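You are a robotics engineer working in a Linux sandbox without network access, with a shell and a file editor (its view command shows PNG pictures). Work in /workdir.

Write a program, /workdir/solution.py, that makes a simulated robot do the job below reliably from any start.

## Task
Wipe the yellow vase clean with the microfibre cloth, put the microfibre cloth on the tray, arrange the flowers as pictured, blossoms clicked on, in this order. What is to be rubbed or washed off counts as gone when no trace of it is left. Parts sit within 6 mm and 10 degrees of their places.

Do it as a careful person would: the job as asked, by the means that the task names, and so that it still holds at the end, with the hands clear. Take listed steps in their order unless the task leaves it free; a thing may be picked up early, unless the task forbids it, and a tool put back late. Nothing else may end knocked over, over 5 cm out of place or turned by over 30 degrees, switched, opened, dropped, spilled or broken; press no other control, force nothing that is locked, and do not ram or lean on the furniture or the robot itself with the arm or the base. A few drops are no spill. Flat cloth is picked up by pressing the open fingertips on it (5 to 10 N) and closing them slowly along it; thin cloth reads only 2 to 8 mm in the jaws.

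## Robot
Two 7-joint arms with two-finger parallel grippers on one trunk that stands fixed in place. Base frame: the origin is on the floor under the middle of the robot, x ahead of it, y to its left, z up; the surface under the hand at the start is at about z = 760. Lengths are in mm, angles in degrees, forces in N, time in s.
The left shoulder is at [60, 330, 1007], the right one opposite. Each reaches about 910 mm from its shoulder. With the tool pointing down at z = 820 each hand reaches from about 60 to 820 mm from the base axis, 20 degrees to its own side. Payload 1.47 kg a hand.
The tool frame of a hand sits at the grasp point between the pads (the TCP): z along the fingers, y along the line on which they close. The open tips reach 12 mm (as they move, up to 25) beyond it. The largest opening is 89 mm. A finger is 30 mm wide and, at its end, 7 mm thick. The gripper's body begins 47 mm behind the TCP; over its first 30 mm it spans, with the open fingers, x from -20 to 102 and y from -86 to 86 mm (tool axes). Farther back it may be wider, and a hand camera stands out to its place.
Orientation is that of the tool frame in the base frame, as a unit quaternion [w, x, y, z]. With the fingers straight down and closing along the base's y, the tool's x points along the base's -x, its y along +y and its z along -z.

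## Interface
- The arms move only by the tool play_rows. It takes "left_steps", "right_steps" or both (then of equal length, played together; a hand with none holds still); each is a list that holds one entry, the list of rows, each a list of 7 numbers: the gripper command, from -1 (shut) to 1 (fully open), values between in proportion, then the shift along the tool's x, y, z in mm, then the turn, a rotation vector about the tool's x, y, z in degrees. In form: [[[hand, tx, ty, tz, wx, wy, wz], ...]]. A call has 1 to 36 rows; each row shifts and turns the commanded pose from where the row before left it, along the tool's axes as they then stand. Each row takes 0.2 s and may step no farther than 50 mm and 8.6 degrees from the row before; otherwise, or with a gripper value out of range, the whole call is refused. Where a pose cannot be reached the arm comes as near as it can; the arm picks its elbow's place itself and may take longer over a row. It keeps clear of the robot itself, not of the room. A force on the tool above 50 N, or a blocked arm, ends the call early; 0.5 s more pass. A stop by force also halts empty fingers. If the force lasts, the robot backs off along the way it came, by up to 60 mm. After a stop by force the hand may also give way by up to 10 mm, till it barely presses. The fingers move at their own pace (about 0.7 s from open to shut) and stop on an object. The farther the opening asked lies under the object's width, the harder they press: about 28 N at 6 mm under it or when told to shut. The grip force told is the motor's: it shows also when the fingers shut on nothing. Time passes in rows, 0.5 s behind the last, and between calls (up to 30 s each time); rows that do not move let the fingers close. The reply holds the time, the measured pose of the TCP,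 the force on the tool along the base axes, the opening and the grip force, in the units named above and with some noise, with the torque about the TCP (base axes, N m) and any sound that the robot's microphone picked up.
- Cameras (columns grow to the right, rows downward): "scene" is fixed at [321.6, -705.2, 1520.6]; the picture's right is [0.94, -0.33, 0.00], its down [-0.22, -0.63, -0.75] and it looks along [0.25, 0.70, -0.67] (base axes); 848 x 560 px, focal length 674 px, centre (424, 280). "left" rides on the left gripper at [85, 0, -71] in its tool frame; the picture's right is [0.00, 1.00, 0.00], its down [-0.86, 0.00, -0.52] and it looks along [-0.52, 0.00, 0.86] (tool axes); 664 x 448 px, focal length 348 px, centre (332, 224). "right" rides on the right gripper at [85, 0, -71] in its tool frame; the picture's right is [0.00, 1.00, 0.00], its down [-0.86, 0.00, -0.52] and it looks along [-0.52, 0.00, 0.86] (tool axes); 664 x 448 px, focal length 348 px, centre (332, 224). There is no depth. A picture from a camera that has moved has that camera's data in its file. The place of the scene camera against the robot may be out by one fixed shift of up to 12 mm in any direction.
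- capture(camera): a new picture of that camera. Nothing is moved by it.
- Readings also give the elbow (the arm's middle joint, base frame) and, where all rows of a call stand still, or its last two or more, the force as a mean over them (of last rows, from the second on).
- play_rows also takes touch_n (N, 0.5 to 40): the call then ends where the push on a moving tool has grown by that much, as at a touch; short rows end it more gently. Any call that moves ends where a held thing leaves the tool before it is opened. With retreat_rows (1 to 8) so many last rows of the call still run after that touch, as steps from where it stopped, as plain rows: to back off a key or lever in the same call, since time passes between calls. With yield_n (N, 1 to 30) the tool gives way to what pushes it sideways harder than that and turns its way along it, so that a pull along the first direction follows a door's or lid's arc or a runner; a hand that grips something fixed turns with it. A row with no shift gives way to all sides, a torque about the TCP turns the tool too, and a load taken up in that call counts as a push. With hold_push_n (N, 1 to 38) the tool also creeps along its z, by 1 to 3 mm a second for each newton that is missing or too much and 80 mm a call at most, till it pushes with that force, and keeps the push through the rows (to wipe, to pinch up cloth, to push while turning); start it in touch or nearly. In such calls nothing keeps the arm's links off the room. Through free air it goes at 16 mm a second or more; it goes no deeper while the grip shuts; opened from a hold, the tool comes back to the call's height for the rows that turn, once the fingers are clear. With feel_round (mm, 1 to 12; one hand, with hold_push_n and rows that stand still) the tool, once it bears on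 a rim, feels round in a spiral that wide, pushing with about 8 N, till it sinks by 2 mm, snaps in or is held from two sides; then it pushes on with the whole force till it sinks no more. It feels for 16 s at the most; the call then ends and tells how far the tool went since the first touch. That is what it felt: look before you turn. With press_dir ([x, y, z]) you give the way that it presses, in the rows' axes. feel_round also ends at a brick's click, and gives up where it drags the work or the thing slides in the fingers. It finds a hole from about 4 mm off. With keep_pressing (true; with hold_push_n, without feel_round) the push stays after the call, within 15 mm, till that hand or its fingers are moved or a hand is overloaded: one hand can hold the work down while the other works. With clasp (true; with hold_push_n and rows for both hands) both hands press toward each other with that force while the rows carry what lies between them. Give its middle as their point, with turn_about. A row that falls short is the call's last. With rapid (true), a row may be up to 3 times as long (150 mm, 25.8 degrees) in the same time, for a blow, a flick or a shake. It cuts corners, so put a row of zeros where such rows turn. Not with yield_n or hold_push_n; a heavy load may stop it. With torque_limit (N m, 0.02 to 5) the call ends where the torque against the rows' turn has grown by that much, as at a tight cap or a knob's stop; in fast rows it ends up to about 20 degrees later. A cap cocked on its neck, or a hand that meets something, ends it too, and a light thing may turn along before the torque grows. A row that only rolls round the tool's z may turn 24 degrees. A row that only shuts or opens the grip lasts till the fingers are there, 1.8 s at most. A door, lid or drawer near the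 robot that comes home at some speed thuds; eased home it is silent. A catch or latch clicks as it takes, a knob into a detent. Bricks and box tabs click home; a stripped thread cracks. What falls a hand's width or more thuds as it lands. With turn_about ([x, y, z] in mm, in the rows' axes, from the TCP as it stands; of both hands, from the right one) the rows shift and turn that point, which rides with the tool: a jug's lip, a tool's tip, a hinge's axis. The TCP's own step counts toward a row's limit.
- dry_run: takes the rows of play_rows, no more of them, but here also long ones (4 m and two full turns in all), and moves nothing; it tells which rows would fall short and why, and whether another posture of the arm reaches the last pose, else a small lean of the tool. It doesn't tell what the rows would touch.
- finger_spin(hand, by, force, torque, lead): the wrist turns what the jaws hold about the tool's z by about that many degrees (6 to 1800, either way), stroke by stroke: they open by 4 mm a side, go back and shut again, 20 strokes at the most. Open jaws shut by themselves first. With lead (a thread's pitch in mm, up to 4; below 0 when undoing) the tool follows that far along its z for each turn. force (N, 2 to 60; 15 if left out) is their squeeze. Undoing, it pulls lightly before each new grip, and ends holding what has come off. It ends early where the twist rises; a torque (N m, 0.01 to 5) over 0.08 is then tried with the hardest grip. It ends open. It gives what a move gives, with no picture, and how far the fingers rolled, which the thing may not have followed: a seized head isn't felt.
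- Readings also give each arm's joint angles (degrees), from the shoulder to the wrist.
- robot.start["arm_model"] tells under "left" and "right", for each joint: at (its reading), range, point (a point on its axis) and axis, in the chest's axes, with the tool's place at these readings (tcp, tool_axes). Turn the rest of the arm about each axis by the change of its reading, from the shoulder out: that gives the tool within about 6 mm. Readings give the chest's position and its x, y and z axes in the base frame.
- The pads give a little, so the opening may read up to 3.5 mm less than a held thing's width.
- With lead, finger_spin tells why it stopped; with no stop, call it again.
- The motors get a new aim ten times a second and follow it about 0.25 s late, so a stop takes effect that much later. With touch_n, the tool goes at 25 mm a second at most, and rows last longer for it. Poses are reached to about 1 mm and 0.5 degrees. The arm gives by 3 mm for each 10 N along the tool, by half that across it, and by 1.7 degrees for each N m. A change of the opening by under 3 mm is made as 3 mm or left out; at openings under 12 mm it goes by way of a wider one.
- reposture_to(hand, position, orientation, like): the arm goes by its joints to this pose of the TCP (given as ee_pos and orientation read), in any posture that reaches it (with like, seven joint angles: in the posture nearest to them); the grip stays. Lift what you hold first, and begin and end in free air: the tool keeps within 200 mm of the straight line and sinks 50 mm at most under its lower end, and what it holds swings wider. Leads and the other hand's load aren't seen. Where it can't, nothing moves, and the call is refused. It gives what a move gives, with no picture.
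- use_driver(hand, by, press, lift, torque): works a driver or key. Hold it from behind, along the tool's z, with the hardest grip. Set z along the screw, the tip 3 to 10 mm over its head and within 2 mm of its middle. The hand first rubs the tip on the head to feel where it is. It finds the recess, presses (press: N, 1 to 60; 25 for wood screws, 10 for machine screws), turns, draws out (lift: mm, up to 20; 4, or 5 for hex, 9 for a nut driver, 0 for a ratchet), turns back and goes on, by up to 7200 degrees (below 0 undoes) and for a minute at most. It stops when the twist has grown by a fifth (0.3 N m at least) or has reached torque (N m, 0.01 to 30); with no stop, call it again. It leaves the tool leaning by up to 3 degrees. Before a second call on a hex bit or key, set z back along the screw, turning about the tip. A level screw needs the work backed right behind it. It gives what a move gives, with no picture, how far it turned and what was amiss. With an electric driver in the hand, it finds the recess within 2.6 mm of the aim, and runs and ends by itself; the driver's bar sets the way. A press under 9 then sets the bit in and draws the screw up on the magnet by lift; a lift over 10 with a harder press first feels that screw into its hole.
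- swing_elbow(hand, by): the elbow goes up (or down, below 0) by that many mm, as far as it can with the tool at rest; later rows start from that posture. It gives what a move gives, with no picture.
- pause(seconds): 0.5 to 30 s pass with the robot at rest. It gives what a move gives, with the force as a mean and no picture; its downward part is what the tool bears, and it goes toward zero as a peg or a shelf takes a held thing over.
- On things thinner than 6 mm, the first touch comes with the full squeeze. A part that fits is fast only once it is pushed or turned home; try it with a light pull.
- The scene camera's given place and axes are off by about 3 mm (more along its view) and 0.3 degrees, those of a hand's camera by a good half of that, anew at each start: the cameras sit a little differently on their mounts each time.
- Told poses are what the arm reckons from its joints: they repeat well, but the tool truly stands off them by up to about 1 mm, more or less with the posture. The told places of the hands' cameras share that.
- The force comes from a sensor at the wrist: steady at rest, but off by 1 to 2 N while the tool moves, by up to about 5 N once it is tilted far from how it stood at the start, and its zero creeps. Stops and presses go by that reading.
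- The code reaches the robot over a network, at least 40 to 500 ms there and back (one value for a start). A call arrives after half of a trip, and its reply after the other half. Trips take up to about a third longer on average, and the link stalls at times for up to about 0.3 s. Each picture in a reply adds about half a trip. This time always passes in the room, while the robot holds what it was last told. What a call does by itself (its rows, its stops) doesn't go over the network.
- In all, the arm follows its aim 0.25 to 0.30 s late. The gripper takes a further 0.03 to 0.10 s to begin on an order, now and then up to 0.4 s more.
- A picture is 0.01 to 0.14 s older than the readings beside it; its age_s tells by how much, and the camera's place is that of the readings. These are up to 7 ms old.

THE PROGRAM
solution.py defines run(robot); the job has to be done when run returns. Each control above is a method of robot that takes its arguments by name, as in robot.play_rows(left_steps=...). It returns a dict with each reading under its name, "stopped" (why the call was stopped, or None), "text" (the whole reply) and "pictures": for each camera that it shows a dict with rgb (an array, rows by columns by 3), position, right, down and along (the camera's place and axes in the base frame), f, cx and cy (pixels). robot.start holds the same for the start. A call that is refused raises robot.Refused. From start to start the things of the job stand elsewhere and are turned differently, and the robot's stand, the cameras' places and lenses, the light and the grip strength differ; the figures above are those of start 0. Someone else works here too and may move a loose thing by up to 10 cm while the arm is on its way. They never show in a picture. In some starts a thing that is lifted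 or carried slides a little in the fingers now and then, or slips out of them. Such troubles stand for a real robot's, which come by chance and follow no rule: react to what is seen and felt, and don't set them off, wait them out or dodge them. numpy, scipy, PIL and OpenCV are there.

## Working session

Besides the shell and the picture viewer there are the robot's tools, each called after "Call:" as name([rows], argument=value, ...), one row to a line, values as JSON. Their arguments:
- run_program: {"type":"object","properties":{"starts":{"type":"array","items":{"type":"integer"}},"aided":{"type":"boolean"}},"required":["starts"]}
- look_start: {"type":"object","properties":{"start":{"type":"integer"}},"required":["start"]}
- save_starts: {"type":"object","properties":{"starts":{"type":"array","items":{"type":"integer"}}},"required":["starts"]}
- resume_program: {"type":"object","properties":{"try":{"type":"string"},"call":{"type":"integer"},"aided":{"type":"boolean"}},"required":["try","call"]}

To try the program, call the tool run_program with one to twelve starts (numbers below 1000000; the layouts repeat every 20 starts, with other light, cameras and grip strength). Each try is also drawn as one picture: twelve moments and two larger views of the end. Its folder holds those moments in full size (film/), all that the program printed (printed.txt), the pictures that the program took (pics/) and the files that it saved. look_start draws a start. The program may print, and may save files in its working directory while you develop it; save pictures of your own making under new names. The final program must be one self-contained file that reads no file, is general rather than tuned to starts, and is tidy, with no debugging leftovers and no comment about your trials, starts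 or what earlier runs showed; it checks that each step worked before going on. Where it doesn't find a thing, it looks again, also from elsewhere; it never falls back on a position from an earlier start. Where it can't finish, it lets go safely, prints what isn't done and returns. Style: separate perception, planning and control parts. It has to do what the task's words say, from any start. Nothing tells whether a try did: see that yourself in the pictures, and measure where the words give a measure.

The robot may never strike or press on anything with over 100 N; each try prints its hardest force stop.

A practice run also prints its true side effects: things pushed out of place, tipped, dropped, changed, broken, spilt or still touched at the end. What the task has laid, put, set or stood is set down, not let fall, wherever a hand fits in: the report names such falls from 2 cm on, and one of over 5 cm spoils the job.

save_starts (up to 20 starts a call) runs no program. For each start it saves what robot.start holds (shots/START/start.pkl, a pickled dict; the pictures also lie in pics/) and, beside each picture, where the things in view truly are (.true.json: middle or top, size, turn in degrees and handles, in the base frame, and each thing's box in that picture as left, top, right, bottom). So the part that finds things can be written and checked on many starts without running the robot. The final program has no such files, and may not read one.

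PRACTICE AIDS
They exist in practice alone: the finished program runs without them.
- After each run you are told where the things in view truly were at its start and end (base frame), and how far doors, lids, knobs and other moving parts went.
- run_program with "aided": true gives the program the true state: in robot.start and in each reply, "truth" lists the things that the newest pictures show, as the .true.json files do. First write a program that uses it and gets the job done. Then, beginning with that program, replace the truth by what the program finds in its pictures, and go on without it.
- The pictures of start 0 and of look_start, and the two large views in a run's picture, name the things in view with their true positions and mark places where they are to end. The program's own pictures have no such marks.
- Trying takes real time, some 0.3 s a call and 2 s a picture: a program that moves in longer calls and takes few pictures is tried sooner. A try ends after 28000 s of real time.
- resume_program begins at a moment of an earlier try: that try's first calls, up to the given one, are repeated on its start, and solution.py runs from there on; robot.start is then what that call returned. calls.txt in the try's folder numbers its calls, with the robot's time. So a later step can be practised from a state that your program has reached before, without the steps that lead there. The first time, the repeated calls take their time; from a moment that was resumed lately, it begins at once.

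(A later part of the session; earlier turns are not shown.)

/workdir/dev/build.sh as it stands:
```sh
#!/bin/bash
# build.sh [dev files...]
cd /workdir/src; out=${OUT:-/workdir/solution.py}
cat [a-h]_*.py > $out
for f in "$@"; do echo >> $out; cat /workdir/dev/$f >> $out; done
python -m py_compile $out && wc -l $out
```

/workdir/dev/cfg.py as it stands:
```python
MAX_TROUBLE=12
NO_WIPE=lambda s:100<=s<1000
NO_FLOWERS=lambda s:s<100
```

```bash
cd /workdir; grep -n "truth" dev/t1.py dev/dbg.py | cut -c1-220; wc -l dev/t1.py dev/dbg.py; sed -n 135,569p src/h_job.py
```

```text
dev/t1.py:17:def vs_truth(kind,place):
dev/t1.py:20:    if not T: return 'no truth'
dev/t1.py:26:    log('  fit%d'%(len(FITS)-1),who,n,'%d@%d'%(len(views)+len(FITS[-1]['extra']),views[-1].shot),'%.2f'%out[1],'d',origin(out[0])-origin(place),carry(out[0],top*Z)-carry(place,top*Z),vs_truth(kind,views[-1].
dev/t1.py:43:def show(p): return '%s %.2f %s %s'%(p.kind,p.score,p.middle().round(),vs_truth(p.kind,p.place))
dev/dbg.py:6:    def __init__(s,r): s.r=r; s.start=r.start; s.Refused=r.Refused; s.n=0; s.truth=r.start.get('truth'); s.last={}
dev/dbg.py:13:            if rep.get('truth'): s.truth=rep['truth']
dev/dbg.py:15:                p=dict(rep['pictures'][kw['camera']]); p['truth']=rep.get('truth'); p['cam']=kw['camera']; p['read']=dict(s.last)
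dev/dbg.py:24:def things(robot,name): return [t for t in (robot.truth or []) if name in t['name']]
  89 dev/t1.py
  24 dev/dbg.py
 113 total
            if plan is None:
                raise Trouble("the cloth is out of reach")
            cell.travel(arm, plan.joints)
            before, scene.cloth = scene.cloth, find_cloth([cell.look(arm, scene.cloth)])
            if scene.cloth is None or norm(scene.cloth - before) > 12:
                continue
            arm.go(shifted(plan.tool, 22 * Z))
            if arm.touch(shifted(plan.tool, -16 * Z), 4, step=5):
                commands = [*(2 * np.linspace(52, 4, 7) / FULL_OPENING - 1), -1]
                arm.play([[command, 0, 0, 0, 0, 0, 0] for command in commands], hold_push_n=7)
                arm.command, arm.aim = -1.0, arm.tool
                arm.go(arm.refuge)
                if BY_FOLD.widths[0] < arm.opening < BY_FOLD.widths[1]:
                    arm.held, scene.cloth = Held(Part("cloth", pose(30 * Z)), BY_FOLD), None
                    return
            arm.go(arm.refuge, opening=BY_FOLD.opening)
        raise Lost("the cloth is not picked up")

    def lay_cloth(self, arm):
        cell, scene = self.cell, self.cell.scene
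        points = carry(scene.ground.tray, np.array([(-15, 0, 5), (-30, 15, 5), (-50, 30, 5), (-75, 45, 5)], float))
        plan = cell.planner().cloth(arm.side, points)
        if plan is None:
            raise Trouble("the tray is out of reach")
        cell.travel(cell.call(arm.side), plan.joints)
        arm.go(shifted(plan.tool, 22 * Z), step=30)
        arm.touch(shifted(plan.tool, -5 * Z), 3, step=5)
        scene.cloth = origin(arm.release().place) * (1, 1, 0) + TABLE_Z * Z
        arm.go(arm.refuge)

    def check_cloth(self):
        """Make sure that the cloth lies on the tray, and pick it up if it does not."""
        cell, scene = self.cell, self.cell.scene
        arm = cell.face(origin(scene.ground.tray), 170, 65, 330)
        scene.cloth = find_cloth([cell.look(arm)]) if arm else scene.cloth
        if scene.cloth is None:
            raise Lost("the cloth is not seen")
        self.cloth_away = (np.abs(carry(inverse(scene.ground.tray), scene.cloth))[:2]
                           < TRAY_SIZE[:2] / 2 - CLOTH_RADIUS).all()
        if not self.cloth_away:
            plan = cheapest(cell.planner().cloth(side, scene.cloth[None]) for side in SIDES)
            if plan is None:
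                raise Trouble("the cloth is out of reach")
            self.pinch_cloth(cell.call(plan.side))


# =============================================================================
# Control: building the posy
# =============================================================================
class Florist:
    """Mounts the holder, the sprigs and the blossoms."""

    def __init__(self, cell):
        self.cell = cell
        self.unheard = set()  # tubes whose blossoms were pressed on without a click

    def advance(self, kind, tube):
        """Do the next thing that brings a part of that kind to its tube."""
        cell = self.cell
        arm = next((arm for arm in cell.arms.values() if arm.held), None)
        if arm is None:
            return self.pick(kind, tube)
        if arm.held.part.kind == kind and arm.held.grip.use == "pass":
            plan = cell.planner().show(arm.side, arm.held, tube)
            if plan:
                return self.hand_over(arm, plan, tube)
        elif arm.held.part.kind == kind and arm.held.grip.use == "mount" and arm.held.misses < 3:
            plan = cell.planner().put(arm.side, arm.held, tube)
            if plan:
                cell.travel(cell.call(arm.side), plan.joints)
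                return {"holder": self.seat, "sprig": self.plant}.get(kind, self.click)(arm, plan, tube)
        return self.set_down(arm)

    def pick(self, kind, tube):
        """Take up the handiest part of that kind, unless a closer look calls for another plan."""
        cell, scene = self.cell, self.cell.scene
        parts = [part for part in scene.loose if part.kind == kind]
        first = cell.planner().fetch(parts, tube) if parts else None
        if first is None:
            raise Lost(f"no {NAMES[kind]} is seen within reach")
        arm, part = cell.call(first.side), first.part
        arm.grip(first.grip.opening)
        cell.travel(arm, first.joints)
        ahead = carry(inverse(arm.aim), part.middle())[0] - 5
        cell.relocate(cell.peek(arm, part.middle(), [(ahead, 45), (ahead, -45)]), part)
        plan = cell.planner().fetch([part], tube)
        if plan is None or plan.side != arm.side or arm.error(backed(plan.tool, HOVER)) > 80:
            return
        if plan.grip is not first.grip:
            arm.grip(plan.grip.opening)
        cell.travel(arm, plan.joints)
        look = PART_LOOKS[kind]
        if match([cell.look(arm, part.middle())], look, part.place) < 0.4 * match(part.views[-1:], look, part.place):
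            return
        for other in scene.loose:  # the fingers may disturb them
            other.views = []
        scene.misses.append(plan.tool)
        self.close_in(arm, plan.tool, plan.grip.graze)
        if plan.grip is BY_TIPS:
            return self.shove(arm, part, plan.way)
        arm.seize(part, plan.grip)
        scene.misses.pop()
        scene.loose.remove(part)
        arm.refuge = shifted(arm.aim, lift_of(part))
        arm.go(arm.refuge, step=20)

    @staticmethod
    def close_in(arm, tool, deeper=0.0):
        """Bring the fingers to the tool pose by a part, and if they can so much deeper."""
        if arm.touch(backed(tool, -deeper), 4, step=5):
            if dot(origin(tool) - origin(arm.tool), axis_of(tool)) > 3:
                raise Trouble(f"the {arm.side} fingers meet something on their way")
            arm.move(backed(arm.aim, 1))

    @staticmethod
    def shove(arm, part, way):
        """Push the part along with the shut fingertips that stand behind it."""
        start = arm.aim
        arm.touch(shifted(start, way), 5, step=5)
        part.place, part.views = shifted(part.place, 0.8 * (origin(arm.aim) - origin(start))), []
        clear = shifted(arm.aim, -5 * unit(way))
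        arm.refuge = backed(clear, HOVER)
        arm.go(clear, arm.refuge, step=20)

    def hand_over(self, giver, showing, tube):
        """Pass the sprig to the other hand, which takes it by the bud; if that fails, lay it down."""
        cell, taker = self.cell, giver.partner
        cell.park(taker)
        cell.travel(giver, showing.joints)
        taker.grip(FULL_OPENING)
        try:
            for views in cell.flanks([taker], giver.load().place, (5, 25), giver):
                sprig = find_shown(views, giver.load(), giver.held.grip, axis_of(giver.tool, 1))
                if sprig.score > SURE:
                    break
            else:
                raise Trouble("the bud is not made out in the hand")
            giver.held.part.place = inverse(giver.tool) @ sprig.place
            planner = cell.planner()
            plan = planner.take(taker.side, sprig.place, giver.kinematics.obstacles(giver.joints, giver.held.leaving()),
                                planner.lean_costs(taker.side, "sprig", tube))
            if plan is None:  # it has to be shown in another way
                return
            taker.grip(BY_BUD.opening)
            cell.travel(taker, plan.joints)
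            self.close_in(taker, plan.tool)
            taker.seize(sprig, BY_BUD)
        except Trouble:
            cell.withdraw(taker)
            self.set_down(giver)
            raise
        giver.release()
        taker.refuge, giver.refuge = taker.aim, backed(giver.aim, HOVER)
        giver.go(giver.refuge)

    def set_down(self, arm):
        """Set what the hand holds on a free spot of the table."""
        cell = self.cell
        if arm.held.part.kind in BLOSSOM_LOOKS:
            part = find_held([cell.look(arm)], arm.held.part, arm.held.grip)
            arm.held.part = part if part.score > CLEAR else arm.held.part
        plan = cell.planner().rest(arm.side, arm.held)
        if plan is None:
            raise Trouble(f"there is no room to set the {NAMES[arm.held.part.kind]} down")
        cell.travel(cell.call(arm.side), plan.joints)
        arm.go(shifted(plan.tool, 14 * Z))
        arm.touch(shifted(plan.tool, -6 * Z), 2.5, step=3)
        cell.scene.loose.append(arm.release())
        arm.go(backed(arm.aim, 40), arm.refuge)

    def study(self, arm, target, offsets):
        """Measure how the part sits in the waiting hand; gives views of the target with that part blanked out."""
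        for _ in range(3):
            views = self.cell.peek(arm, target, offsets)
            part = find_held(views, arm.held.part, arm.held.grip)
            if not has_slid(views[0], views[-1], part):
                break
        if part.score < CLEAR:
            self.set_down(arm)
            raise Trouble(f"the {NAMES[part.kind]} is not made out in the hand")
        arm.held.part = replace(part, views=views[-1:])
        return past_load(views, part)

    def aim_at(self, arm, plan, tube):
        """The tool pose that mounts the part as it now sits, or None if that is far from the planned one."""
        seats = self.cell.scene.seats(arm.held.part.kind, tube)
        if arm.held.part.kind != "holder":
            seats = seats[0] @ turn(Z, np.arange(360.0))
        tool = nearest(seats @ inverse(arm.held.part.place), plan.tool)
        near = norm(origin(tool) - origin(plan.tool)) < 20 and norm(turn_between(tool, plan.tool)) < 10
        return tool if near else None

    def seat(self, arm, plan, tube):
        """Set the holder into the vase."""
        cell, scene = self.cell, self.cell.scene
        views = self.study(arm, origin(scene.vase) + 100 * Z, 55 * CROSS)
        place, score = strongest([fit(views, VASE_LOOK, scene.vase, (3, 3, 0, 0, 0, 0)),
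                                  find_vase(views, origin(scene.vase))])
        if score < FAINT:
            raise Lost("the vase is not where it was seen")
        scene.vase = fit(views, MOUTH_LOOK, place, (3, 3, 0, 0, 0, 0))[0]
        tool = self.aim_at(arm, plan, tube)
        if tool is None:
            return
        self.feel_in(arm, tool, tool @ arm.held.part.place, PLUG_SINKS, 4 * PROBES[1:], 4.0)
        holder = arm.release()
        arm.refuge = backed(arm.aim, HOVER)
        arm.go(arm.refuge)
        holder = refit_part(cell.peek(arm, holder.middle(), 40 * CROSS[::2]), holder)
        if holder.score < CLEAR:
            raise Lost("the holder is not seen in the vase")
        if abs(origin(holder.place)[2] - TABLE_Z - HOLDER_SEAT) > 9 or angle_between(axis_of(holder.place), Z) > 7:
            scene.loose.append(holder)
            raise Trouble("the holder does not sit straight")
        scene.put_holder(holder.place)

    def feel_in(self, arm, tool, seat, depth, offsets, force, early=0.0):
        """Bring a peg and its hole together along the seat's axis; gives how far they stay short of home.

        At the tool pose they are home, so deep inside each other. The sideways offsets are tried in turn.
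        Pictures tell least about the line of sight, so the aim moves along that line by as much as the
        hole's rim is met early.
        """
        part, out, hold = arm.held.part, axis_of(seat), inverse(seat) @ tool
        sight = unit(origin(tool @ CAMERA_IN_TOOL) - origin(tool @ part.place))
        for offset in offsets @ frame(np.zeros(3), out, axis_of(tool, 0))[:3, :2].T:
            seat = shifted(seat, sight * early / max(dot(sight, out), 0.5))
            arm.go(shifted(seat @ hold, (depth + 9) * out))
            view = self.cell.look(arm)
            if has_slid(part.views[-1], view, part):
                break
            if part.kind in BLOSSOM_LOOKS:  # its seat is a sprig, which each touch may tip in its tube
                seat = find_swayed(past_load([view], part), seat)
            home = shifted(seat @ hold, offset)
            start = shifted(home, (depth + 5) * out)
            arm.go(start)
            met = arm.touch(shifted(home, -(5 + depth / 4) * out), force, step=force)  # a light touch needs short rows
            short = dot(origin(arm.tool) - origin(home), out)
            if met and short < min(depth / 2, 8):
                return short
            arm.move(start, step=20)
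            if not met:
                break
            early = (short - depth) * (abs(short - depth) < 10)
        arm.held.misses += 1
        raise Trouble(f"the {NAMES[part.kind]} does not find its seat")

    def plant(self, arm, plan, tube):
        """Stick the sprig's stem into its tube."""
        cell, scene = self.cell, self.cell.scene
        if not cell.follow_posy(self.study(arm, origin(scene.holder), 55 * CROSS), CLEAR):
            raise Lost("the holder is not where it was seen")
        tool, seat = self.aim_at(arm, plan, tube), scene.seats("sprig", tube)[0]
        if tool is None:
            return
        self.feel_in(arm, tool, seat, SPRIG_SINKS - 1, 2.5 * (PROBES if arm.held.misses else PROBES[:2]), 3.0)
        arm.release()
        scene.sprigs[tube] = inverse(scene.holder) @ seat
        arm.refuge = backed(arm.aim, 40)
        arm.go(arm.refuge)
        self.review(arm, [tube])

    def click(self, arm, plan, tube):
        """Press the blossom onto the peg of its sprig."""
        cell, scene = self.cell, self.cell.scene
        views = self.study(arm, carry(scene.sprig(tube).place, BUD_TOP * Z), 35 * CROSS)
        if arm.held.misses or not self.follow(views, tube):
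            self.seek(tube)
            cell.travel(arm, plan.joints)
        tool, sprig = self.aim_at(arm, plan, tube), scene.sprig(tube).place
        if tool is None:
            return
        arm.heard = ""
        short = self.feel_in(arm, tool, sprig, PEG_SINKS, 1.2 * PROBES, 2.0, PEG_EARLY)
        clicked = self.press_home(arm, tube, (15, 18))
        if not clicked and abs(short) > 2.2:  # it may rest beside the peg
            arm.held.misses += 1
            raise Trouble(f"the {NAMES[arm.held.part.kind]} does not click")
        arm.release()
        scene.blossoms.add(tube)
        arm.refuge = backed(arm.aim, 40)
        arm.go(arm.refuge)
        self.review(arm, [tube])
        if not clicked:
            self.nudge(tube)

    def press_home(self, arm, tube, forces):
        """Press on the blossom with one force after the other; tells whether it has clicked."""
        scene = self.cell.scene
        # Aimed at the vase's belly, the push tips neither the holder nor the vase.
        push = origin(scene.vase) + 55 * Z - carry(scene.sprig(tube).place, BUD_TOP * Z)
        for force in forces:
            if "snap" not in arm.heard:
                arm.press(force, push)
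        return "snap" in arm.heard

    def nudge(self, tube):
        """Press a blossom that has not clicked with the shut fingertips, which cannot slide on it."""
        cell = self.cell
        self.unheard.add(tube)
        plan = cheapest(cell.planner().nudge(side, tube) for side in SIDES)
        if plan:
            arm = cell.call(plan.side)
            cell.travel(arm, plan.joints)
            arm.grip(0)
            arm.heard = ""
            arm.go(backed(plan.tool, 4))
            if arm.touch(backed(plan.tool, -14), 2, step=2) and self.press_home(arm, tube, (20, 26)):
                self.unheard.remove(tube)
            arm.go(arm.refuge)
            self.review(arm, [tube])

    def follow(self, views, tube, look=BUD_LOOK, least=SURE_OF_BUD):
        """Whether the views show the blossom of that tube in its place, or else its bud; notes how the sprig leans."""
        scene = self.cell.scene

        def find():
            seat = scene.seats("sprig", tube)[0]
            if tube in scene.blossoms:
                return find_crowned(views, blossom_colour(tube), seat)
            return find_planted(views, look, seat, least)

        place = find()
        if place is None and self.cell.follow_posy(views):
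            place = find()
        if place is not None:
            scene.sprigs[tube] = inverse(scene.holder) @ place
        return place is not None

    def seek(self, tube):
        """Look from other places for what was last mounted in the tube; strike it off if it is not there."""
        cell, scene = self.cell, self.cell.scene
        arms = [arm for arm in cell.arms.values() if arm.held] or cell.arms.values()
        for views in cell.flanks(arms, scene.sprig(tube).place, (50, 70) if tube in scene.blossoms else (5, 25)):
            if self.follow(views, tube, TOP_LOOK, SURE):
                return
        if tube in scene.blossoms:
            scene.blossoms.remove(tube)
        else:
            del scene.sprigs[tube]
        raise Lost("a flower is not seen in its place")

    def review(self, arm, tubes):
        """Make sure of what was last mounted in the tubes: from the waiting hand, and then from elsewhere."""
        target = np.mean([carry(self.cell.scene.sprig(tube).place, BUD_TOP * Z) for tube in tubes], axis=0)
        views = self.cell.peek(arm, target, 35 * CROSS[:3]) if arm else []
        for tube in tubes:
            if not (views and self.follow(views, tube)):
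                self.seek(tube)


# =============================================================================
# Control: the job
# =============================================================================
class Job:
    """Takes the steps in their order, and recovers from troubles as long as there is hope."""

    def __init__(self, robot):
        self.cell = Cell(robot)
        self.wiper, self.florist = Wiper(self.cell), Florist(self.cell)
        self.lost, self.checked = True, False

    def next_step(self):
        """The name of the first step that is not done and the call that takes it further, or None."""
        if not self.wiper.cloth_away:
            return "wiping", self.wiper.advance
        for step in self.cell.scene.steps_left():
            return step, lambda: self.mount(*step)
        return None if self.checked else ("check", self.check)

    def mount(self, kind, tube):
        idle = not any(arm.held for arm in self.cell.arms.values())
        seen = any(part.kind == kind and part.score > SURE for part in self.cell.scene.loose)
        if idle and not seen and self.cell.fresh != kind:
            self.cell.survey()  # what lay over the part may be gone by now
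        self.florist.advance(kind, tube)

    def check(self):
        """Look whether all still holds."""
        scene = self.cell.scene
        arm = self.cell.face(carry(scene.sprig(0).place, BUD_TOP * Z), 180, 70, 200)
        self.florist.review(arm, sorted(scene.blossoms))
        self.wiper.check_cloth()
        self.checked = self.wiper.cloth_away

    def put_down(self, arm):
        if arm.held:
            (self.wiper.lay_cloth if arm.held.grip is BY_FOLD else self.florist.set_down)(arm)

    def work(self):
        calls, troubles = collections.Counter(), collections.Counter()
        while self.next_step():
            name, advance = self.next_step()
            calls[name] += 1
            if calls[name] > 45 or troubles[name] > 12:
                return
            try:
                for arm in self.cell.arms.values():
                    self.cell.withdraw(arm)
                if self.lost:
                    for arm in self.cell.arms.values():
                        self.put_down(arm)
                    self.cell.survey()
                    self.lost = False
                advance()
            except Exception as trouble:  # one that is not foreseen calls for a new survey too
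                print(f"Trouble: {trouble}.")
                self.lost |= isinstance(trouble, Lost) or not isinstance(trouble, Trouble)
                troubles[name] += 1

    def finish(self):
        """Put down whatever a hand still holds and take the hands away."""
        for arm in self.cell.arms.values():
            for _ in range(3):
                try:
                    self.cell.withdraw(arm)
                    self.put_down(arm)
                    self.cell.park(arm)
                    break
                except Exception as trouble:
                    print(f"Trouble: {trouble}.")

    def report(self):
        scene = self.cell.scene
        left = ["wiping the vase"] * (not self.wiper.clean) + ["the cloth on the tray"] * (not self.wiper.cloth_away)
        left += [f"mounting a {NAMES[kind]}" for kind, _ in scene.steps_left()] if scene else ["the posy"]
        left += [f"the click of a {NAMES[blossom_colour(tube)]}" for tube in self.florist.unheard]
        print("Not done: " + "; ".join(left) + "." if left else "Done.")


def run(robot):
    job = Job(robot)
    job.work()
    job.finish()
    job.report()
```

```bash
cd /workdir; dev/build.sh dbg.py cfg.py t1.py; df -h /workdir | tail -1; du -sh runs
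```

```text
2838 /workdir/solution.py
/dev/vda        252G   21G   61G  26% /
19G	runs
```

Call:
run_program(starts=[2000,2001,2002,2003,2004,2006,2007,2009,2011,2014], aided=false)

```text
start 2000: the program ran to its end; ended at 972 s after 663 calls; force stops 0; side effects: none; picture: runs/028_start2000/film.png
truly, at the start (base frame, mm): microfibre cloth middle [769.0, 206.0, 775.0], its own corners [[709.0, 265.0, 768.0], [707.0, 256.0, 774.0], [699.0, 253.0, 780.0], [715.0, 266.0, 785.0]], 27% lying open; yellow vase middle [543.0, 91.0, 832.0], turned -90.0 degrees; tray top [807.0, 175.0, 765.0], turned -86.0 degrees; stem holder middle [458.0, -207.0, 800.0], turned -88.0 degrees; sprig middle [434.0, -112.0, 785.0], turned -21.0 degrees; sprig middle [613.0, -181.0, 785.0], turned 136.0 degrees; sprig middle [674.0, -263.0, 772.0], turned -21.0 degrees; sprig middle [562.0, -294.0, 771.0], turned 105.0 degrees; sprig middle [538.0, -60.0, 785.0], turned 130.0 degrees; white blossom middle [358.0, -66.0, 771.0], turned -10.0 degrees; pink blossom middle [454.0, 112.0, 771.0], turned 100.0 degrees; pink blossom middle [422.0, -277.0, 771.0], turned 89.0 degrees; pink blossom middle [391.0, -9.0, 771.0], turned -115.0 degrees; pink blossom middle [529.0, -237.0, 783.0], turned -179.0 degrees; flower stand middle [536.0, -136.0, 780.0], turned -88.0 degrees
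truly, at the end (base frame, mm): microfibre cloth middle [720.0, 215.0, 781.0], its own corners [[682.0, 149.0, 770.0], [704.0, 145.0, 773.0], [715.0, 138.0, 777.0], [697.0, 144.0, 785.0]], 22% lying open; yellow vase middle [547.0, 83.0, 832.0], turned -86.0 degrees; tray top [807.0, 175.0, 765.0], turned -86.0 degrees; stem holder middle [547.0, 86.0, 910.0], turned -46.0 degrees; sprig middle [548.0, 89.0, 967.0], turned 103.0 degrees; sprig middle [574.0, 59.0, 942.0], turned 58.0 degrees; sprig middle [575.0, 111.0, 943.0], turned -59.0 degrees; sprig middle [522.0, 113.0, 942.0], turned 66.0 degrees; sprig middle [521.0, 60.0, 943.0], turned 87.0 degrees; white blossom middle [549.0, 91.0, 1029.0], turned 41.0 degrees; pink blossom middle [505.0, 42.0, 1001.0], turned 34.0 degrees; pink blossom middle [503.0, 131.0, 999.0], turned 93.0 degrees; pink blossom middle [593.0, 129.0, 1000.0], turned -14.0 degrees; pink blossom middle [590.0, 42.0, 1001.0], turned 109.0 degrees
truly, parts that move: nozzle turns from 0 (shut) to 90 (open) degrees: 0 at the start, 0 to 0 on the way, 0 at the end

start 2001: the program ran to its end; ended at 1139 s after 866 calls; force stops 0; side effects: none; picture: runs/028_start2001/film.png
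truly, at the start (base frame, mm): microfibre cloth middle [770.0, 241.0, 775.0], its own corners [[716.0, 306.0, 768.0], [713.0, 297.0, 774.0], [705.0, 295.0, 780.0], [722.0, 306.0, 785.0]], 27% lying open; yellow vase middle [541.0, 154.0, 832.0], turned -95.0 degrees; tray top [805.0, 206.0, 765.0], turned -92.0 degrees; stem holder middle [458.0, -224.0, 794.0], turned -99.0 degrees; sprig middle [529.0, -32.0, 785.0], turned 154.0 degrees; sprig middle [650.0, -123.0, 788.0], turned 174.0 degrees; sprig middle [678.0, -225.0, 771.0], turned -47.0 degrees; sprig middle [631.0, -228.0, 774.0], turned -41.0 degrees; sprig middle [414.0, 61.0, 782.0], turned 89.0 degrees; white blossom middle [453.0, -10.0, 783.0], turned -156.0 degrees; pink blossom middle [559.0, 33.0, 771.0], turned 58.0 degrees; pink blossom middle [429.0, 109.0, 771.0], turned 2.0 degrees; pink blossom middle [380.0, -109.0, 771.0], turned -156.0 degrees; pink blossom middle [367.0, 46.0, 771.0], turned -73.0 degrees; flower stand middle [540.0, -90.0, 780.0], turned -90.0 degrees
truly, at the end (base frame, mm): microfibre cloth middle [715.0, 258.0, 786.0], its own corners [[699.0, 232.0, 768.0], [717.0, 207.0, 768.0], [728.0, 187.0, 773.0], [712.0, 186.0, 779.0]], 19% lying open; yellow vase middle [548.0, 149.0, 832.0], turned -88.0 degrees; tray top [805.0, 206.0, 765.0], turned -92.0 degrees; stem holder middle [550.0, 149.0, 910.0], turned -44.0 degrees; sprig middle [577.0, 177.0, 942.0], turned 116.0 degrees; sprig middle [525.0, 122.0, 943.0], turned 47.0 degrees; sprig middle [576.0, 122.0, 943.0], turned -158.0 degrees; sprig middle [523.0, 174.0, 943.0], turned -1.0 degrees; sprig middle [552.0, 150.0, 967.0], turned 140.0 degrees; white blossom middle [554.0, 148.0, 1029.0], turned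 -130.0 degrees; pink blossom middle [508.0, 102.0, 1000.0], turned -70.0 degrees; pink blossom middle [595.0, 104.0, 999.0], turned -60.0 degrees; pink blossom middle [594.0, 192.0, 1000.0], turned -71.0 degrees; pink blossom middle [505.0, 190.0, 1001.0], turned -59.0 degrees
truly, parts that move: nozzle turns from 0 (shut) to 90 (open) degrees: 0 at the start, 0 to 0 on the way, 0 at the end; trigger turns from 0 (shut) to 22 (open) degrees: -0 at the start, -0 to -0 on the way, -0 at the end

start 2002: the program ran to its end; ended at 1256 s after 777 calls; force stops 0; side effects: none; picture: runs/028_start2002/film.png
truly, at the start (base frame, mm): microfibre cloth middle [678.0, 249.0, 775.0], its own corners [[622.0, 312.0, 768.0], [619.0, 303.0, 774.0], [611.0, 301.0, 780.0], [627.0, 313.0, 785.0]], 28% lying open; yellow vase middle [432.0, 212.0, 832.0], turned -101.0 degrees; tray top [714.0, 215.0, 765.0], turned -90.0 degrees; stem holder middle [284.0, -107.0, 788.0], turned 51.0 degrees; sprig middle [318.0, 85.0, 776.0], turned 131.0 degrees; sprig middle [398.0, -182.0, 777.0], turned -136.0 degrees; sprig middle [571.0, -174.0, 771.0], turned 119.0 degrees; sprig middle [554.0, 173.0, 788.0], turned 66.0 degrees; sprig middle [424.0, -179.0, 791.0], turned -78.0 degrees; white blossom middle [297.0, 2.0, 769.0], turned -91.0 degrees; pink blossom middle [269.0, 58.0, 769.0], turned -128.0 degrees; pink blossom middle [431.0, -71.0, 783.0], turned -166.0 degrees; pink blossom middle [292.0, 150.0, 771.0], turned 157.0 degrees; pink blossom middle [500.0, -30.0, 783.0], turned -53.0 degrees; flower stand middle [440.0, -40.0, 780.0], turned -90.0 degrees; oleander posy leaflet middle [724.0, -176.0, 893.0], turned -91.0 degrees
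truly, at the end (base frame, mm): microfibre cloth middle [697.0, 218.0, 783.0], its own corners [[698.0, 283.0, 768.0], [669.0, 270.0, 768.0], [649.0, 272.0, 769.0], [663.0, 285.0, 789.0]], 20% lying open; yellow vase middle [440.0, 204.0, 832.0], turned -89.0 degrees; stem holder middle [440.0, 206.0, 910.0], turned 137.0 degrees; sprig middle [412.0, 230.0, 943.0], turned -38.0 degrees; sprig middle [414.0, 177.0, 942.0], turned -71.0 degrees; sprig middle [438.0, 209.0, 967.0], turned 97.0 degrees; sprig middle [465.0, 234.0, 942.0], turned 145.0 degrees; sprig middle [468.0, 179.0, 942.0], turned -44.0 degrees; white blossom middle [435.0, 209.0, 1029.0], turned -123.0 degrees; pink blossom middle [399.0, 159.0, 1000.0], turned -53.0 degrees; pink blossom middle [482.0, 249.0, 1001.0], turned -111.0 degrees; pink blossom middle [484.0, 164.0, 1001.0], turned 144.0 degrees; pink blossom middle [394.0, 246.0, 1001.0], turned -37.0 degrees
truly, parts that move: nozzle turns from 0 (shut) to 90 (open) degrees: 0 at the start, 0 to 0 on the way, 0 at the end

start 2003: the program ran to its end; ended at 1149 s after 828 calls; force stops 0; side effects: none; picture: runs/028_start2003/film.png
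truly, at the start (base frame, mm): microfibre cloth middle [707.0, 73.0, 775.0], its own corners [[651.0, 137.0, 768.0], [649.0, 127.0, 774.0], [641.0, 125.0, 780.0], [657.0, 137.0, 785.0]], 27% lying open; yellow vase middle [469.0, 7.0, 832.0], turned -78.0 degrees; tray top [743.0, 40.0, 765.0], turned -90.0 degrees; stem holder middle [394.0, -324.0, 800.0], turned 106.0 degrees; sprig middle [532.0, -133.0, 793.0], turned -44.0 degrees; sprig middle [505.0, -439.0, 773.0], turned -54.0 degrees; sprig middle [617.0, -109.0, 775.0], turned 66.0 degrees; sprig middle [472.0, -307.0, 785.0], turned 47.0 degrees; sprig middle [368.0, -69.0, 772.0], turned 27.0 degrees; white blossom middle [522.0, -125.0, 772.0], turned -116.0 degrees; pink blossom middle [373.0, 2.0, 771.0], turned -79.0 degrees; pink blossom middle [325.0, -143.0, 771.0], turned 60.0 degrees; pink blossom middle [538.0, -239.0, 783.0], turned 112.0 degrees; pink blossom middle [448.0, -365.0, 771.0], turned 4.0 degrees; flower stand middle [490.0, -240.0, 780.0], turned -90.0 degrees
truly, at the end (base frame, mm): microfibre cloth middle [748.0, 41.0, 785.0], its own corners [[806.0, 96.0, 779.0], [674.0, 61.0, 768.0], [656.0, 71.0, 768.0], [670.0, 87.0, 769.0]], 25% lying open; yellow vase middle [471.0, -1.0, 832.0], turned -85.0 degrees; tray top [743.0, 40.0, 765.0], turned -90.0 degrees; stem holder middle [471.0, 0.0, 910.0], turned 134.0 degrees; sprig middle [443.0, -26.0, 943.0], turned 149.0 degrees; sprig middle [499.0, 25.0, 942.0], turned -32.0 degrees; sprig middle [498.0, -26.0, 943.0], turned 100.0 degrees; sprig middle [445.0, 26.0, 943.0], turned -4.0 degrees; sprig middle [470.0, -1.0, 967.0], turned 152.0 degrees; white blossom middle [470.0, -7.0, 1029.0], turned -84.0 degrees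; pink blossom middle [427.0, -46.0, 1000.0], turned -90.0 degrees; pink blossom middle [516.0, 45.0, 999.0], turned 92.0 degrees; pink blossom middle [426.0, 45.0, 999.0], turned 143.0 degrees; pink blossom middle [514.0, -44.0, 1001.0], turned 146.0 degrees
truly, parts that move: nozzle turns from 0 (shut) to 90 (open) degrees: 0 at the start, 0 to 0 on the way, 0 at the end

start 2004: the program ran to its end; ended at 1427 s after 908 calls; force stops 0; side effects: none; picture: runs/028_start2004/film.png
truly, at the start (base frame, mm): microfibre cloth middle [628.0, 49.0, 775.0], its own corners [[572.0, 112.0, 768.0], [569.0, 103.0, 774.0], [561.0, 101.0, 780.0], [577.0, 113.0, 785.0]], 28% lying open; yellow vase middle [365.0, 13.0, 832.0], turned -89.0 degrees; tray top [664.0, 15.0, 765.0], turned -90.0 degrees; stem holder middle [241.0, -333.0, 788.0], turned 3.0 degrees; sprig middle [436.0, -174.0, 785.0], turned 59.0 degrees; sprig middle [497.0, -441.0, 783.0], turned -13.0 degrees; sprig middle [511.0, -275.0, 780.0], turned -88.0 degrees; sprig middle [269.0, -196.0, 780.0], turned 39.0 degrees; sprig middle [346.0, -245.0, 783.0], turned 37.0 degrees; white blossom middle [254.0, -250.0, 771.0], turned -143.0 degrees; pink blossom middle [298.0, -83.0, 771.0], turned 26.0 degrees; pink blossom middle [408.0, -86.0, 771.0], turned 97.0 degrees; pink blossom middle [351.0, -93.0, 771.0], turned -4.0 degrees; pink blossom middle [338.0, -378.0, 771.0], turned 91.0 degrees; flower stand middle [390.0, -240.0, 780.0], turned -90.0 degrees; spray head middle [777.0, 76.0, 890.0], turned -178.0 degrees
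truly, at the end (base frame, mm): microfibre cloth middle [657.0, 31.0, 783.0], its own corners [[591.0, 42.0, 768.0], [596.0, 20.0, 768.0], [572.0, 33.0, 768.0], [580.0, 54.0, 784.0]], 23% lying open; yellow vase middle [367.0, 13.0, 832.0], turned -89.0 degrees; tray top [664.0, 16.0, 765.0], turned -90.0 degrees; stem holder middle [366.0, 13.0, 910.0], turned -45.0 degrees; sprig middle [341.0, 40.0, 943.0], turned 24.0 degrees; sprig middle [392.0, 42.0, 942.0], turned 123.0 degrees; sprig middle [394.0, -13.0, 942.0], turned 29.0 degrees; sprig middle [364.0, 16.0, 967.0], turned 138.0 degrees; sprig middle [340.0, -12.0, 943.0], turned 79.0 degrees; white blossom middle [551.0, 67.0, 776.0], turned 157.0 degrees; pink blossom middle [365.0, 19.0, 1029.0], turned 42.0 degrees; pink blossom middle [410.0, 60.0, 999.0], turned 52.0 degrees; pink blossom middle [324.0, 58.0, 1000.0], turned 21.0 degrees; pink blossom middle [409.0, -30.0, 1001.0], turned 145.0 degrees; flower stand middle [391.0, -243.0, 780.0], turned -90.0 degrees; oleander posy leaflet middle [702.0, -359.0, 893.0], turned -95.0 degrees
truly, parts that move: nozzle turns from 0 (shut) to 90 (open) degrees: 0 at the start, 0 to 0 on the way, 0 at the end

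start 2006: the program ran to its end; ended at 1122 s after 758 calls; force stops 0; side effects: none; picture: runs/028_start2006/film.png
truly, at the start (base frame, mm): microfibre cloth middle [728.0, 99.0, 775.0], its own corners [[672.0, 162.0, 768.0], [669.0, 153.0, 774.0], [661.0, 151.0, 780.0], [677.0, 163.0, 785.0]], 28% lying open; yellow vase middle [496.0, 46.0, 832.0], turned -86.0 degrees; tray top [764.0, 65.0, 765.0], turned -90.0 degrees; stem holder middle [414.0, -319.0, 794.0], turned -12.0 degrees; sprig middle [418.0, 145.0, 773.0], turned -86.0 degrees; sprig middle [623.0, -201.0, 783.0], turned 105.0 degrees; sprig middle [579.0, -281.0, 781.0], turned -91.0 degrees; sprig middle [468.0, -150.0, 783.0], turned 35.0 degrees; sprig middle [545.0, -315.0, 773.0], turned 124.0 degrees; white blossom middle [336.0, -95.0, 771.0], turned -119.0 degrees; pink blossom middle [539.0, -61.0, 771.0], turned -67.0 degrees; pink blossom middle [404.0, 75.0, 771.0], turned -103.0 degrees; pink blossom middle [355.0, 7.0, 771.0], turned 116.0 degrees; pink blossom middle [312.0, -197.0, 771.0], turned 51.0 degrees; flower stand middle [490.0, -190.0, 780.0], turned -90.0 degrees
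truly, at the end (base frame, mm): microfibre cloth middle [722.0, 97.0, 781.0], its own corners [[714.0, 148.0, 767.0], [679.0, 145.0, 771.0], [671.0, 139.0, 771.0], [673.0, 148.0, 789.0]], 22% lying open; yellow vase middle [496.0, 41.0, 832.0], turned -84.0 degrees; tray top [764.0, 65.0, 765.0], turned -90.0 degrees; stem holder middle [497.0, 43.0, 910.0], turned 45.0 degrees; sprig middle [494.0, 45.0, 967.0], turned -180.0 degrees; sprig middle [469.0, 69.0, 942.0], turned -122.0 degrees; sprig middle [522.0, 69.0, 943.0], turned -150.0 degrees; sprig middle [525.0, 17.0, 942.0], turned 55.0 degrees; sprig middle [470.0, 17.0, 943.0], turned 114.0 degrees; white blossom middle [493.0, 44.0, 1029.0], turned -84.0 degrees; pink blossom middle [453.0, 0.0, 1001.0], turned 59.0 degrees; pink blossom middle [539.0, -3.0, 1000.0], turned -140.0 degrees; pink blossom middle [540.0, 88.0, 1000.0], turned 133.0 degrees; pink blossom middle [454.0, 89.0, 1000.0], turned 60.0 degrees
truly, parts that move: nozzle turns from 0 (shut) to 90 (open) degrees: 0 at the start, 0 to 0 on the way, 0 at the end

start 2007: the program ran to its end; ended at 936 s after 700 calls; force stops 0; side effects: none; picture: runs/028_start2007/film.png
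truly, at the start (base frame, mm): microfibre cloth middle [663.0, 159.0, 775.0], its own corners [[607.0, 222.0, 768.0], [604.0, 212.0, 774.0], [596.0, 211.0, 780.0], [612.0, 222.0, 785.0]], 27% lying open; yellow vase middle [430.0, 121.0, 832.0], turned -91.0 degrees; tray top [699.0, 125.0, 765.0], turned -90.0 degrees; stem holder middle [322.0, -171.0, 800.0], turned 89.0 degrees; sprig middle [529.0, -53.0, 796.0], turned -143.0 degrees; sprig middle [599.0, -105.0, 772.0], turned 29.0 degrees; sprig middle [603.0, -225.0, 773.0], turned -3.0 degrees; sprig middle [403.0, -325.0, 771.0], turned -4.0 degrees; sprig middle [468.0, -209.0, 785.0], turned -49.0 degrees; white blossom middle [486.0, -296.0, 771.0], turned -145.0 degrees; pink blossom middle [400.0, -174.0, 783.0], turned -14.0 degrees; pink blossom middle [333.0, 114.0, 771.0], turned -31.0 degrees; pink blossom middle [345.0, -47.0, 783.0], turned 11.0 degrees; pink blossom middle [352.0, 27.0, 771.0], turned -12.0 degrees; flower stand middle [440.0, -140.0, 780.0], turned -90.0 degrees
truly, at the end (base frame, mm): microfibre cloth middle [695.0, 121.0, 786.0], its own corners [[714.0, 137.0, 768.0], [707.0, 184.0, 777.0], [680.0, 182.0, 768.0], [664.0, 191.0, 778.0]], 19% lying open; yellow vase middle [429.0, 116.0, 832.0], turned -86.0 degrees; tray top [699.0, 125.0, 765.0], turned -90.0 degrees; stem holder middle [430.0, 118.0, 910.0], turned 135.0 degrees; sprig middle [405.0, 144.0, 943.0], turned 25.0 degrees; sprig middle [457.0, 90.0, 942.0], turned -82.0 degrees; sprig middle [458.0, 144.0, 942.0], turned -10.0 degrees; sprig middle [433.0, 116.0, 967.0], turned -8.0 degrees; sprig middle [402.0, 92.0, 942.0], turned -140.0 degrees; white blossom middle [433.0, 114.0, 1029.0], turned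 -160.0 degrees; pink blossom middle [387.0, 162.0, 1000.0], turned 35.0 degrees; pink blossom middle [386.0, 75.0, 1000.0], turned -41.0 degrees; pink blossom middle [475.0, 73.0, 999.0], turned -28.0 degrees; pink blossom middle [476.0, 161.0, 1000.0], turned 1.0 degrees
truly, parts that move: nozzle turns from 0 (shut) to 90 (open) degrees: 0 at the start, 0 to 0 on the way, 0 at the end

start 2009: the program ran to its end; ended at 1033 s after 761 calls; force stops 0; side effects: none; picture: runs/028_start2009/film.png
truly, at the start (base frame, mm): microfibre cloth middle [628.0, 199.0, 775.0], its own corners [[572.0, 262.0, 768.0], [569.0, 253.0, 774.0], [561.0, 251.0, 780.0], [577.0, 263.0, 785.0]], 28% lying open; yellow vase middle [382.0, 163.0, 832.0], turned -89.0 degrees; tray top [664.0, 165.0, 765.0], turned -90.0 degrees; stem holder middle [227.0, -148.0, 788.0], turned -102.0 degrees; sprig middle [264.0, 72.0, 773.0], turned 11.0 degrees; sprig middle [560.0, -51.0, 776.0], turned -21.0 degrees; sprig middle [482.0, -245.0, 773.0], turned -51.0 degrees; sprig middle [286.0, -217.0, 773.0], turned 111.0 degrees; sprig middle [369.0, -243.0, 771.0], turned -134.0 degrees; white blossom middle [360.0, -267.0, 769.0], turned 14.0 degrees; pink blossom middle [421.0, -83.0, 783.0], turned -111.0 degrees; pink blossom middle [329.0, -19.0, 783.0], turned -137.0 degrees; pink blossom middle [263.0, 20.0, 771.0], turned -91.0 degrees; pink blossom middle [443.0, 57.0, 771.0], turned 38.0 degrees; oleander posy leaflet middle [687.0, -219.0, 893.0], turned -86.0 degrees; flower stand middle [390.0, -90.0, 780.0], turned -90.0 degrees
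truly, at the end (base frame, mm): microfibre cloth middle [648.0, 168.0, 782.0], its own corners [[656.0, 233.0, 768.0], [628.0, 222.0, 768.0], [614.0, 224.0, 768.0], [609.0, 236.0, 786.0]], 21% lying open; yellow vase middle [380.0, 153.0, 832.0], turned -88.0 degrees; stem holder middle [382.0, 153.0, 910.0], turned -43.0 degrees; sprig middle [408.0, 180.0, 942.0], turned -22.0 degrees; sprig middle [383.0, 151.0, 967.0], turned -82.0 degrees; sprig middle [354.0, 177.0, 943.0], turned -38.0 degrees; sprig middle [355.0, 125.0, 942.0], turned -167.0 degrees; sprig middle [408.0, 128.0, 943.0], turned -174.0 degrees; white blossom middle [387.0, 149.0, 1029.0], turned -39.0 degrees; pink blossom middle [427.0, 109.0, 1000.0], turned -102.0 degrees; pink blossom middle [423.0, 198.0, 1001.0], turned -112.0 degrees; pink blossom middle [336.0, 193.0, 1000.0], turned -72.0 degrees
truly, parts that move: nozzle turns from 0 (shut) to 90 (open) degrees: 0 at the start, 0 to 0 on the way, 0 at the end

start 2011: the program ran to its end; ended at 1072 s after 758 calls; force stops 0; side effects: none; picture: runs/028_start2011/film.png
truly, at the start (base frame, mm): microfibre cloth middle [762.0, 284.0, 775.0], its own corners [[708.0, 349.0, 768.0], [705.0, 339.0, 774.0], [697.0, 338.0, 780.0], [714.0, 349.0, 785.0]], 27% lying open; yellow vase middle [538.0, 211.0, 832.0], turned -94.0 degrees; tray top [797.0, 249.0, 765.0], turned -92.0 degrees; stem holder middle [396.0, -150.0, 794.0], turned 73.0 degrees; sprig middle [437.0, 81.0, 776.0], turned 143.0 degrees; sprig middle [585.0, -99.0, 784.0], turned 142.0 degrees; sprig middle [632.0, -10.0, 796.0], turned 114.0 degrees; sprig middle [637.0, 91.0, 777.0], turned 112.0 degrees; sprig middle [707.0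, 1.0, 772.0], turned -137.0 degrees; white blossom middle [382.0, -25.0, 771.0], turned 178.0 degrees; pink blossom middle [499.0, 66.0, 783.0], turned 12.0 degrees; pink blossom middle [530.0, -186.0, 771.0], turned -17.0 degrees; pink blossom middle [531.0, -127.0, 783.0], turned -169.0 degrees; pink blossom middle [581.0, -32.0, 783.0], turned -108.0 degrees; flower stand middle [540.0, -40.0, 780.0], turned -90.0 degrees
truly, at the end (base frame, mm): microfibre cloth middle [784.0, 245.0, 782.0], its own corners [[860.0, 281.0, 768.0], [819.0, 252.0, 776.0], [821.0, 259.0, 781.0], [833.0, 276.0, 788.0]], 23% lying open; yellow vase middle [539.0, 207.0, 832.0], turned -87.0 degrees; tray top [797.0, 249.0, 765.0], turned -92.0 degrees; stem holder middle [540.0, 209.0, 910.0], turned 133.0 degrees; sprig middle [540.0, 208.0, 967.0], turned -154.0 degrees; sprig middle [568.0, 236.0, 942.0], turned 77.0 degrees; sprig middle [566.0, 181.0, 942.0], turned -42.0 degrees; sprig middle [513.0, 236.0, 943.0], turned -80.0 degrees; sprig middle [512.0, 183.0, 942.0], turned -67.0 degrees; white blossom middle [543.0, 205.0, 1029.0], turned -144.0 degrees; pink blossom middle [498.0, 255.0, 1000.0], turned 28.0 degrees; pink blossom middle [585.0, 164.0, 999.0], turned -12.0 degrees; pink blossom middle [585.0, 250.0, 1001.0], turned -128.0 degrees; pink blossom middle [495.0, 166.0, 1000.0], turned -50.0 degrees
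truly, parts that move: nozzle turns from 0 (shut) to 90 (open) degrees: 0 at the start, 0 to 0 on the way, 0 at the end

start 2014: the program ran to its end; ended at 796 s after 587 calls; force stops 0; side effects: none; picture: runs/028_start2014/film.png
truly, at the start (base frame, mm): microfibre cloth middle [660.0, 183.0, 775.0], its own corners [[601.0, 245.0, 768.0], [599.0, 235.0, 774.0], [591.0, 233.0, 780.0], [606.0, 245.0, 785.0]], 27% lying open; yellow vase middle [430.0, 84.0, 832.0], turned -104.0 degrees; tray top [697.0, 152.0, 765.0], turned -88.0 degrees; stem holder middle [279.0, -215.0, 788.0], turned 101.0 degrees; sprig middle [342.0, -6.0, 771.0], turned 99.0 degrees; sprig middle [529.0, -174.0, 785.0], turned 66.0 degrees; sprig middle [540.0, -330.0, 771.0], turned 6.0 degrees; sprig middle [472.0, -168.0, 831.0], turned -12.0 degrees; sprig middle [434.0, -302.0, 771.0], turned -38.0 degrees; white blossom middle [315.0, 79.0, 771.0], turned -114.0 degrees; pink blossom middle [300.0, -102.0, 771.0], turned 80.0 degrees; pink blossom middle [369.0, -98.0, 783.0], turned 28.0 degrees; pink blossom middle [471.0, -20.0, 771.0], turned 99.0 degrees; pink blossom middle [276.0, 2.0, 771.0], turned -86.0 degrees; flower stand middle [440.0, -140.0, 780.0], turned -90.0 degrees; oleander posy leaflet middle [763.0, -265.0, 893.0], turned -95.0 degrees
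truly, at the end (base frame, mm): microfibre cloth middle [676.0, 152.0, 785.0], its own corners [[693.0, 213.0, 768.0], [673.0, 206.0, 768.0], [665.0, 208.0, 768.0], [645.0, 220.0, 789.0]], 18% lying open; yellow vase middle [428.0, 168.0, 832.0], turned -81.0 degrees; stem holder middle [427.0, 166.0, 910.0], turned 135.0 degrees; sprig middle [342.0, -6.0, 771.0], turned 99.0 degrees; sprig middle [529.0, -174.0, 785.0], turned 66.0 degrees; sprig middle [540.0, -330.0, 771.0], turned 6.0 degrees; sprig middle [472.0, -168.0, 831.0], turned -12.0 degrees; sprig middle [434.0, -302.0, 771.0], turned -38.0 degrees; white blossom middle [315.0, 79.0, 771.0], turned -114.0 degrees; pink blossom middle [300.0, -102.0, 771.0], turned 80.0 degrees; pink blossom middle [369.0, -98.0, 783.0], turned 28.0 degrees; pink blossom middle [471.0, -20.0, 771.0], turned 99.0 degrees; pink blossom middle [276.0, 2.0, 771.0], turned -86.0 degrees
truly, parts that move: nozzle turns from 0 (shut) to 90 (open) degrees: 0 at the start, 0 to 0 on the way, 0 at the end
```

```bash
cd /workdir; for s in 2000 2001 2002 2003 2004 2006 2007 2009 2011 2014; do echo == $s; grep -E "PRINT|ENOUGH|Traceback|SEEK|NUDGE|SHOVE|END" runs/028_start$s/log.txt | cut -c1-150; done
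```

```text
== 2000
 971.6  2880 PRINT Done.
 971.6  2880 END
== 2001
 270.5  1357 PRINT Trouble: the sprig has slipped out of the right hand.
 783.2  2500 PRINT Trouble: the pink blossom does not click.
 792.8  2529 SEEK 4
 814.7  2574 PRINT Trouble: the pink blossom does not find its seat.
 823.3  2594 SEEK 4
1139.2  3199 PRINT Done.
1139.2  3199 END
== 2002
 957.6  2813 NUDGE 4
1255.8  3362 PRINT Done.
1255.8  3362 END
== 2003
 771.1  2442 PRINT Trouble: the left hand shut to 7.1 mm on the pink blossom's sides.
1148.7  3154 PRINT Done.
1148.7  3154 END
== 2004
 697.3  2484 SEEK 0
 734.2  2562 PRINT Trouble: a flower is not seen in its place.
 801.5  2693 PRINT Trouble: the white blossom is not where it was seen.
 801.5  2695 PRINT Trouble: no white blossom is seen within reach.
 878.7  2834 PRINT Trouble: the white blossom is not where it was seen.
 878.7  2834 PRINT Trouble: no white blossom is seen within reach.
 950.0  2952 PRINT Trouble: the white blossom is not where it was seen.
1049.9  3131 PRINT Trouble: the pink blossom is not where it was seen.
1288.4  3605 PRINT Trouble: no pink blossom is seen within reach.
1321.0  3670 PRINT Trouble: no pink blossom is seen within reach.
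1357.3  3738 PRINT Trouble: no pink blossom is seen within reach.
1393.1  3812 PRINT Trouble: no pink blossom is seen within reach.
1426.2  3882 PRINT Trouble: no pink blossom is seen within reach.
1426.2  3882 ENOUGH
1426.2  3882 END
== 2006
 437.2  1809 PRINT Trouble: the sprig is not where it was seen.
1122.4  3186 PRINT Done.
1122.4  3186 END
== 2007
 627.5  2247 PRINT Trouble: the sprig does not find its seat.
 935.9  2879 PRINT Done.
 935.9  2879 END
== 2009
1033.0  3022 PRINT Done.
1033.0  3022 END
== 2011
1071.8  3142 PRINT Done.
1071.8  3142 END
== 2014
 795.6  2466 PRINT Not done: mounting a sprig; mounting a sprig; mounting a sprig; mounting a sprig; mounting a sprig; mounting a white blossom; mount
 795.6  2466 END
```

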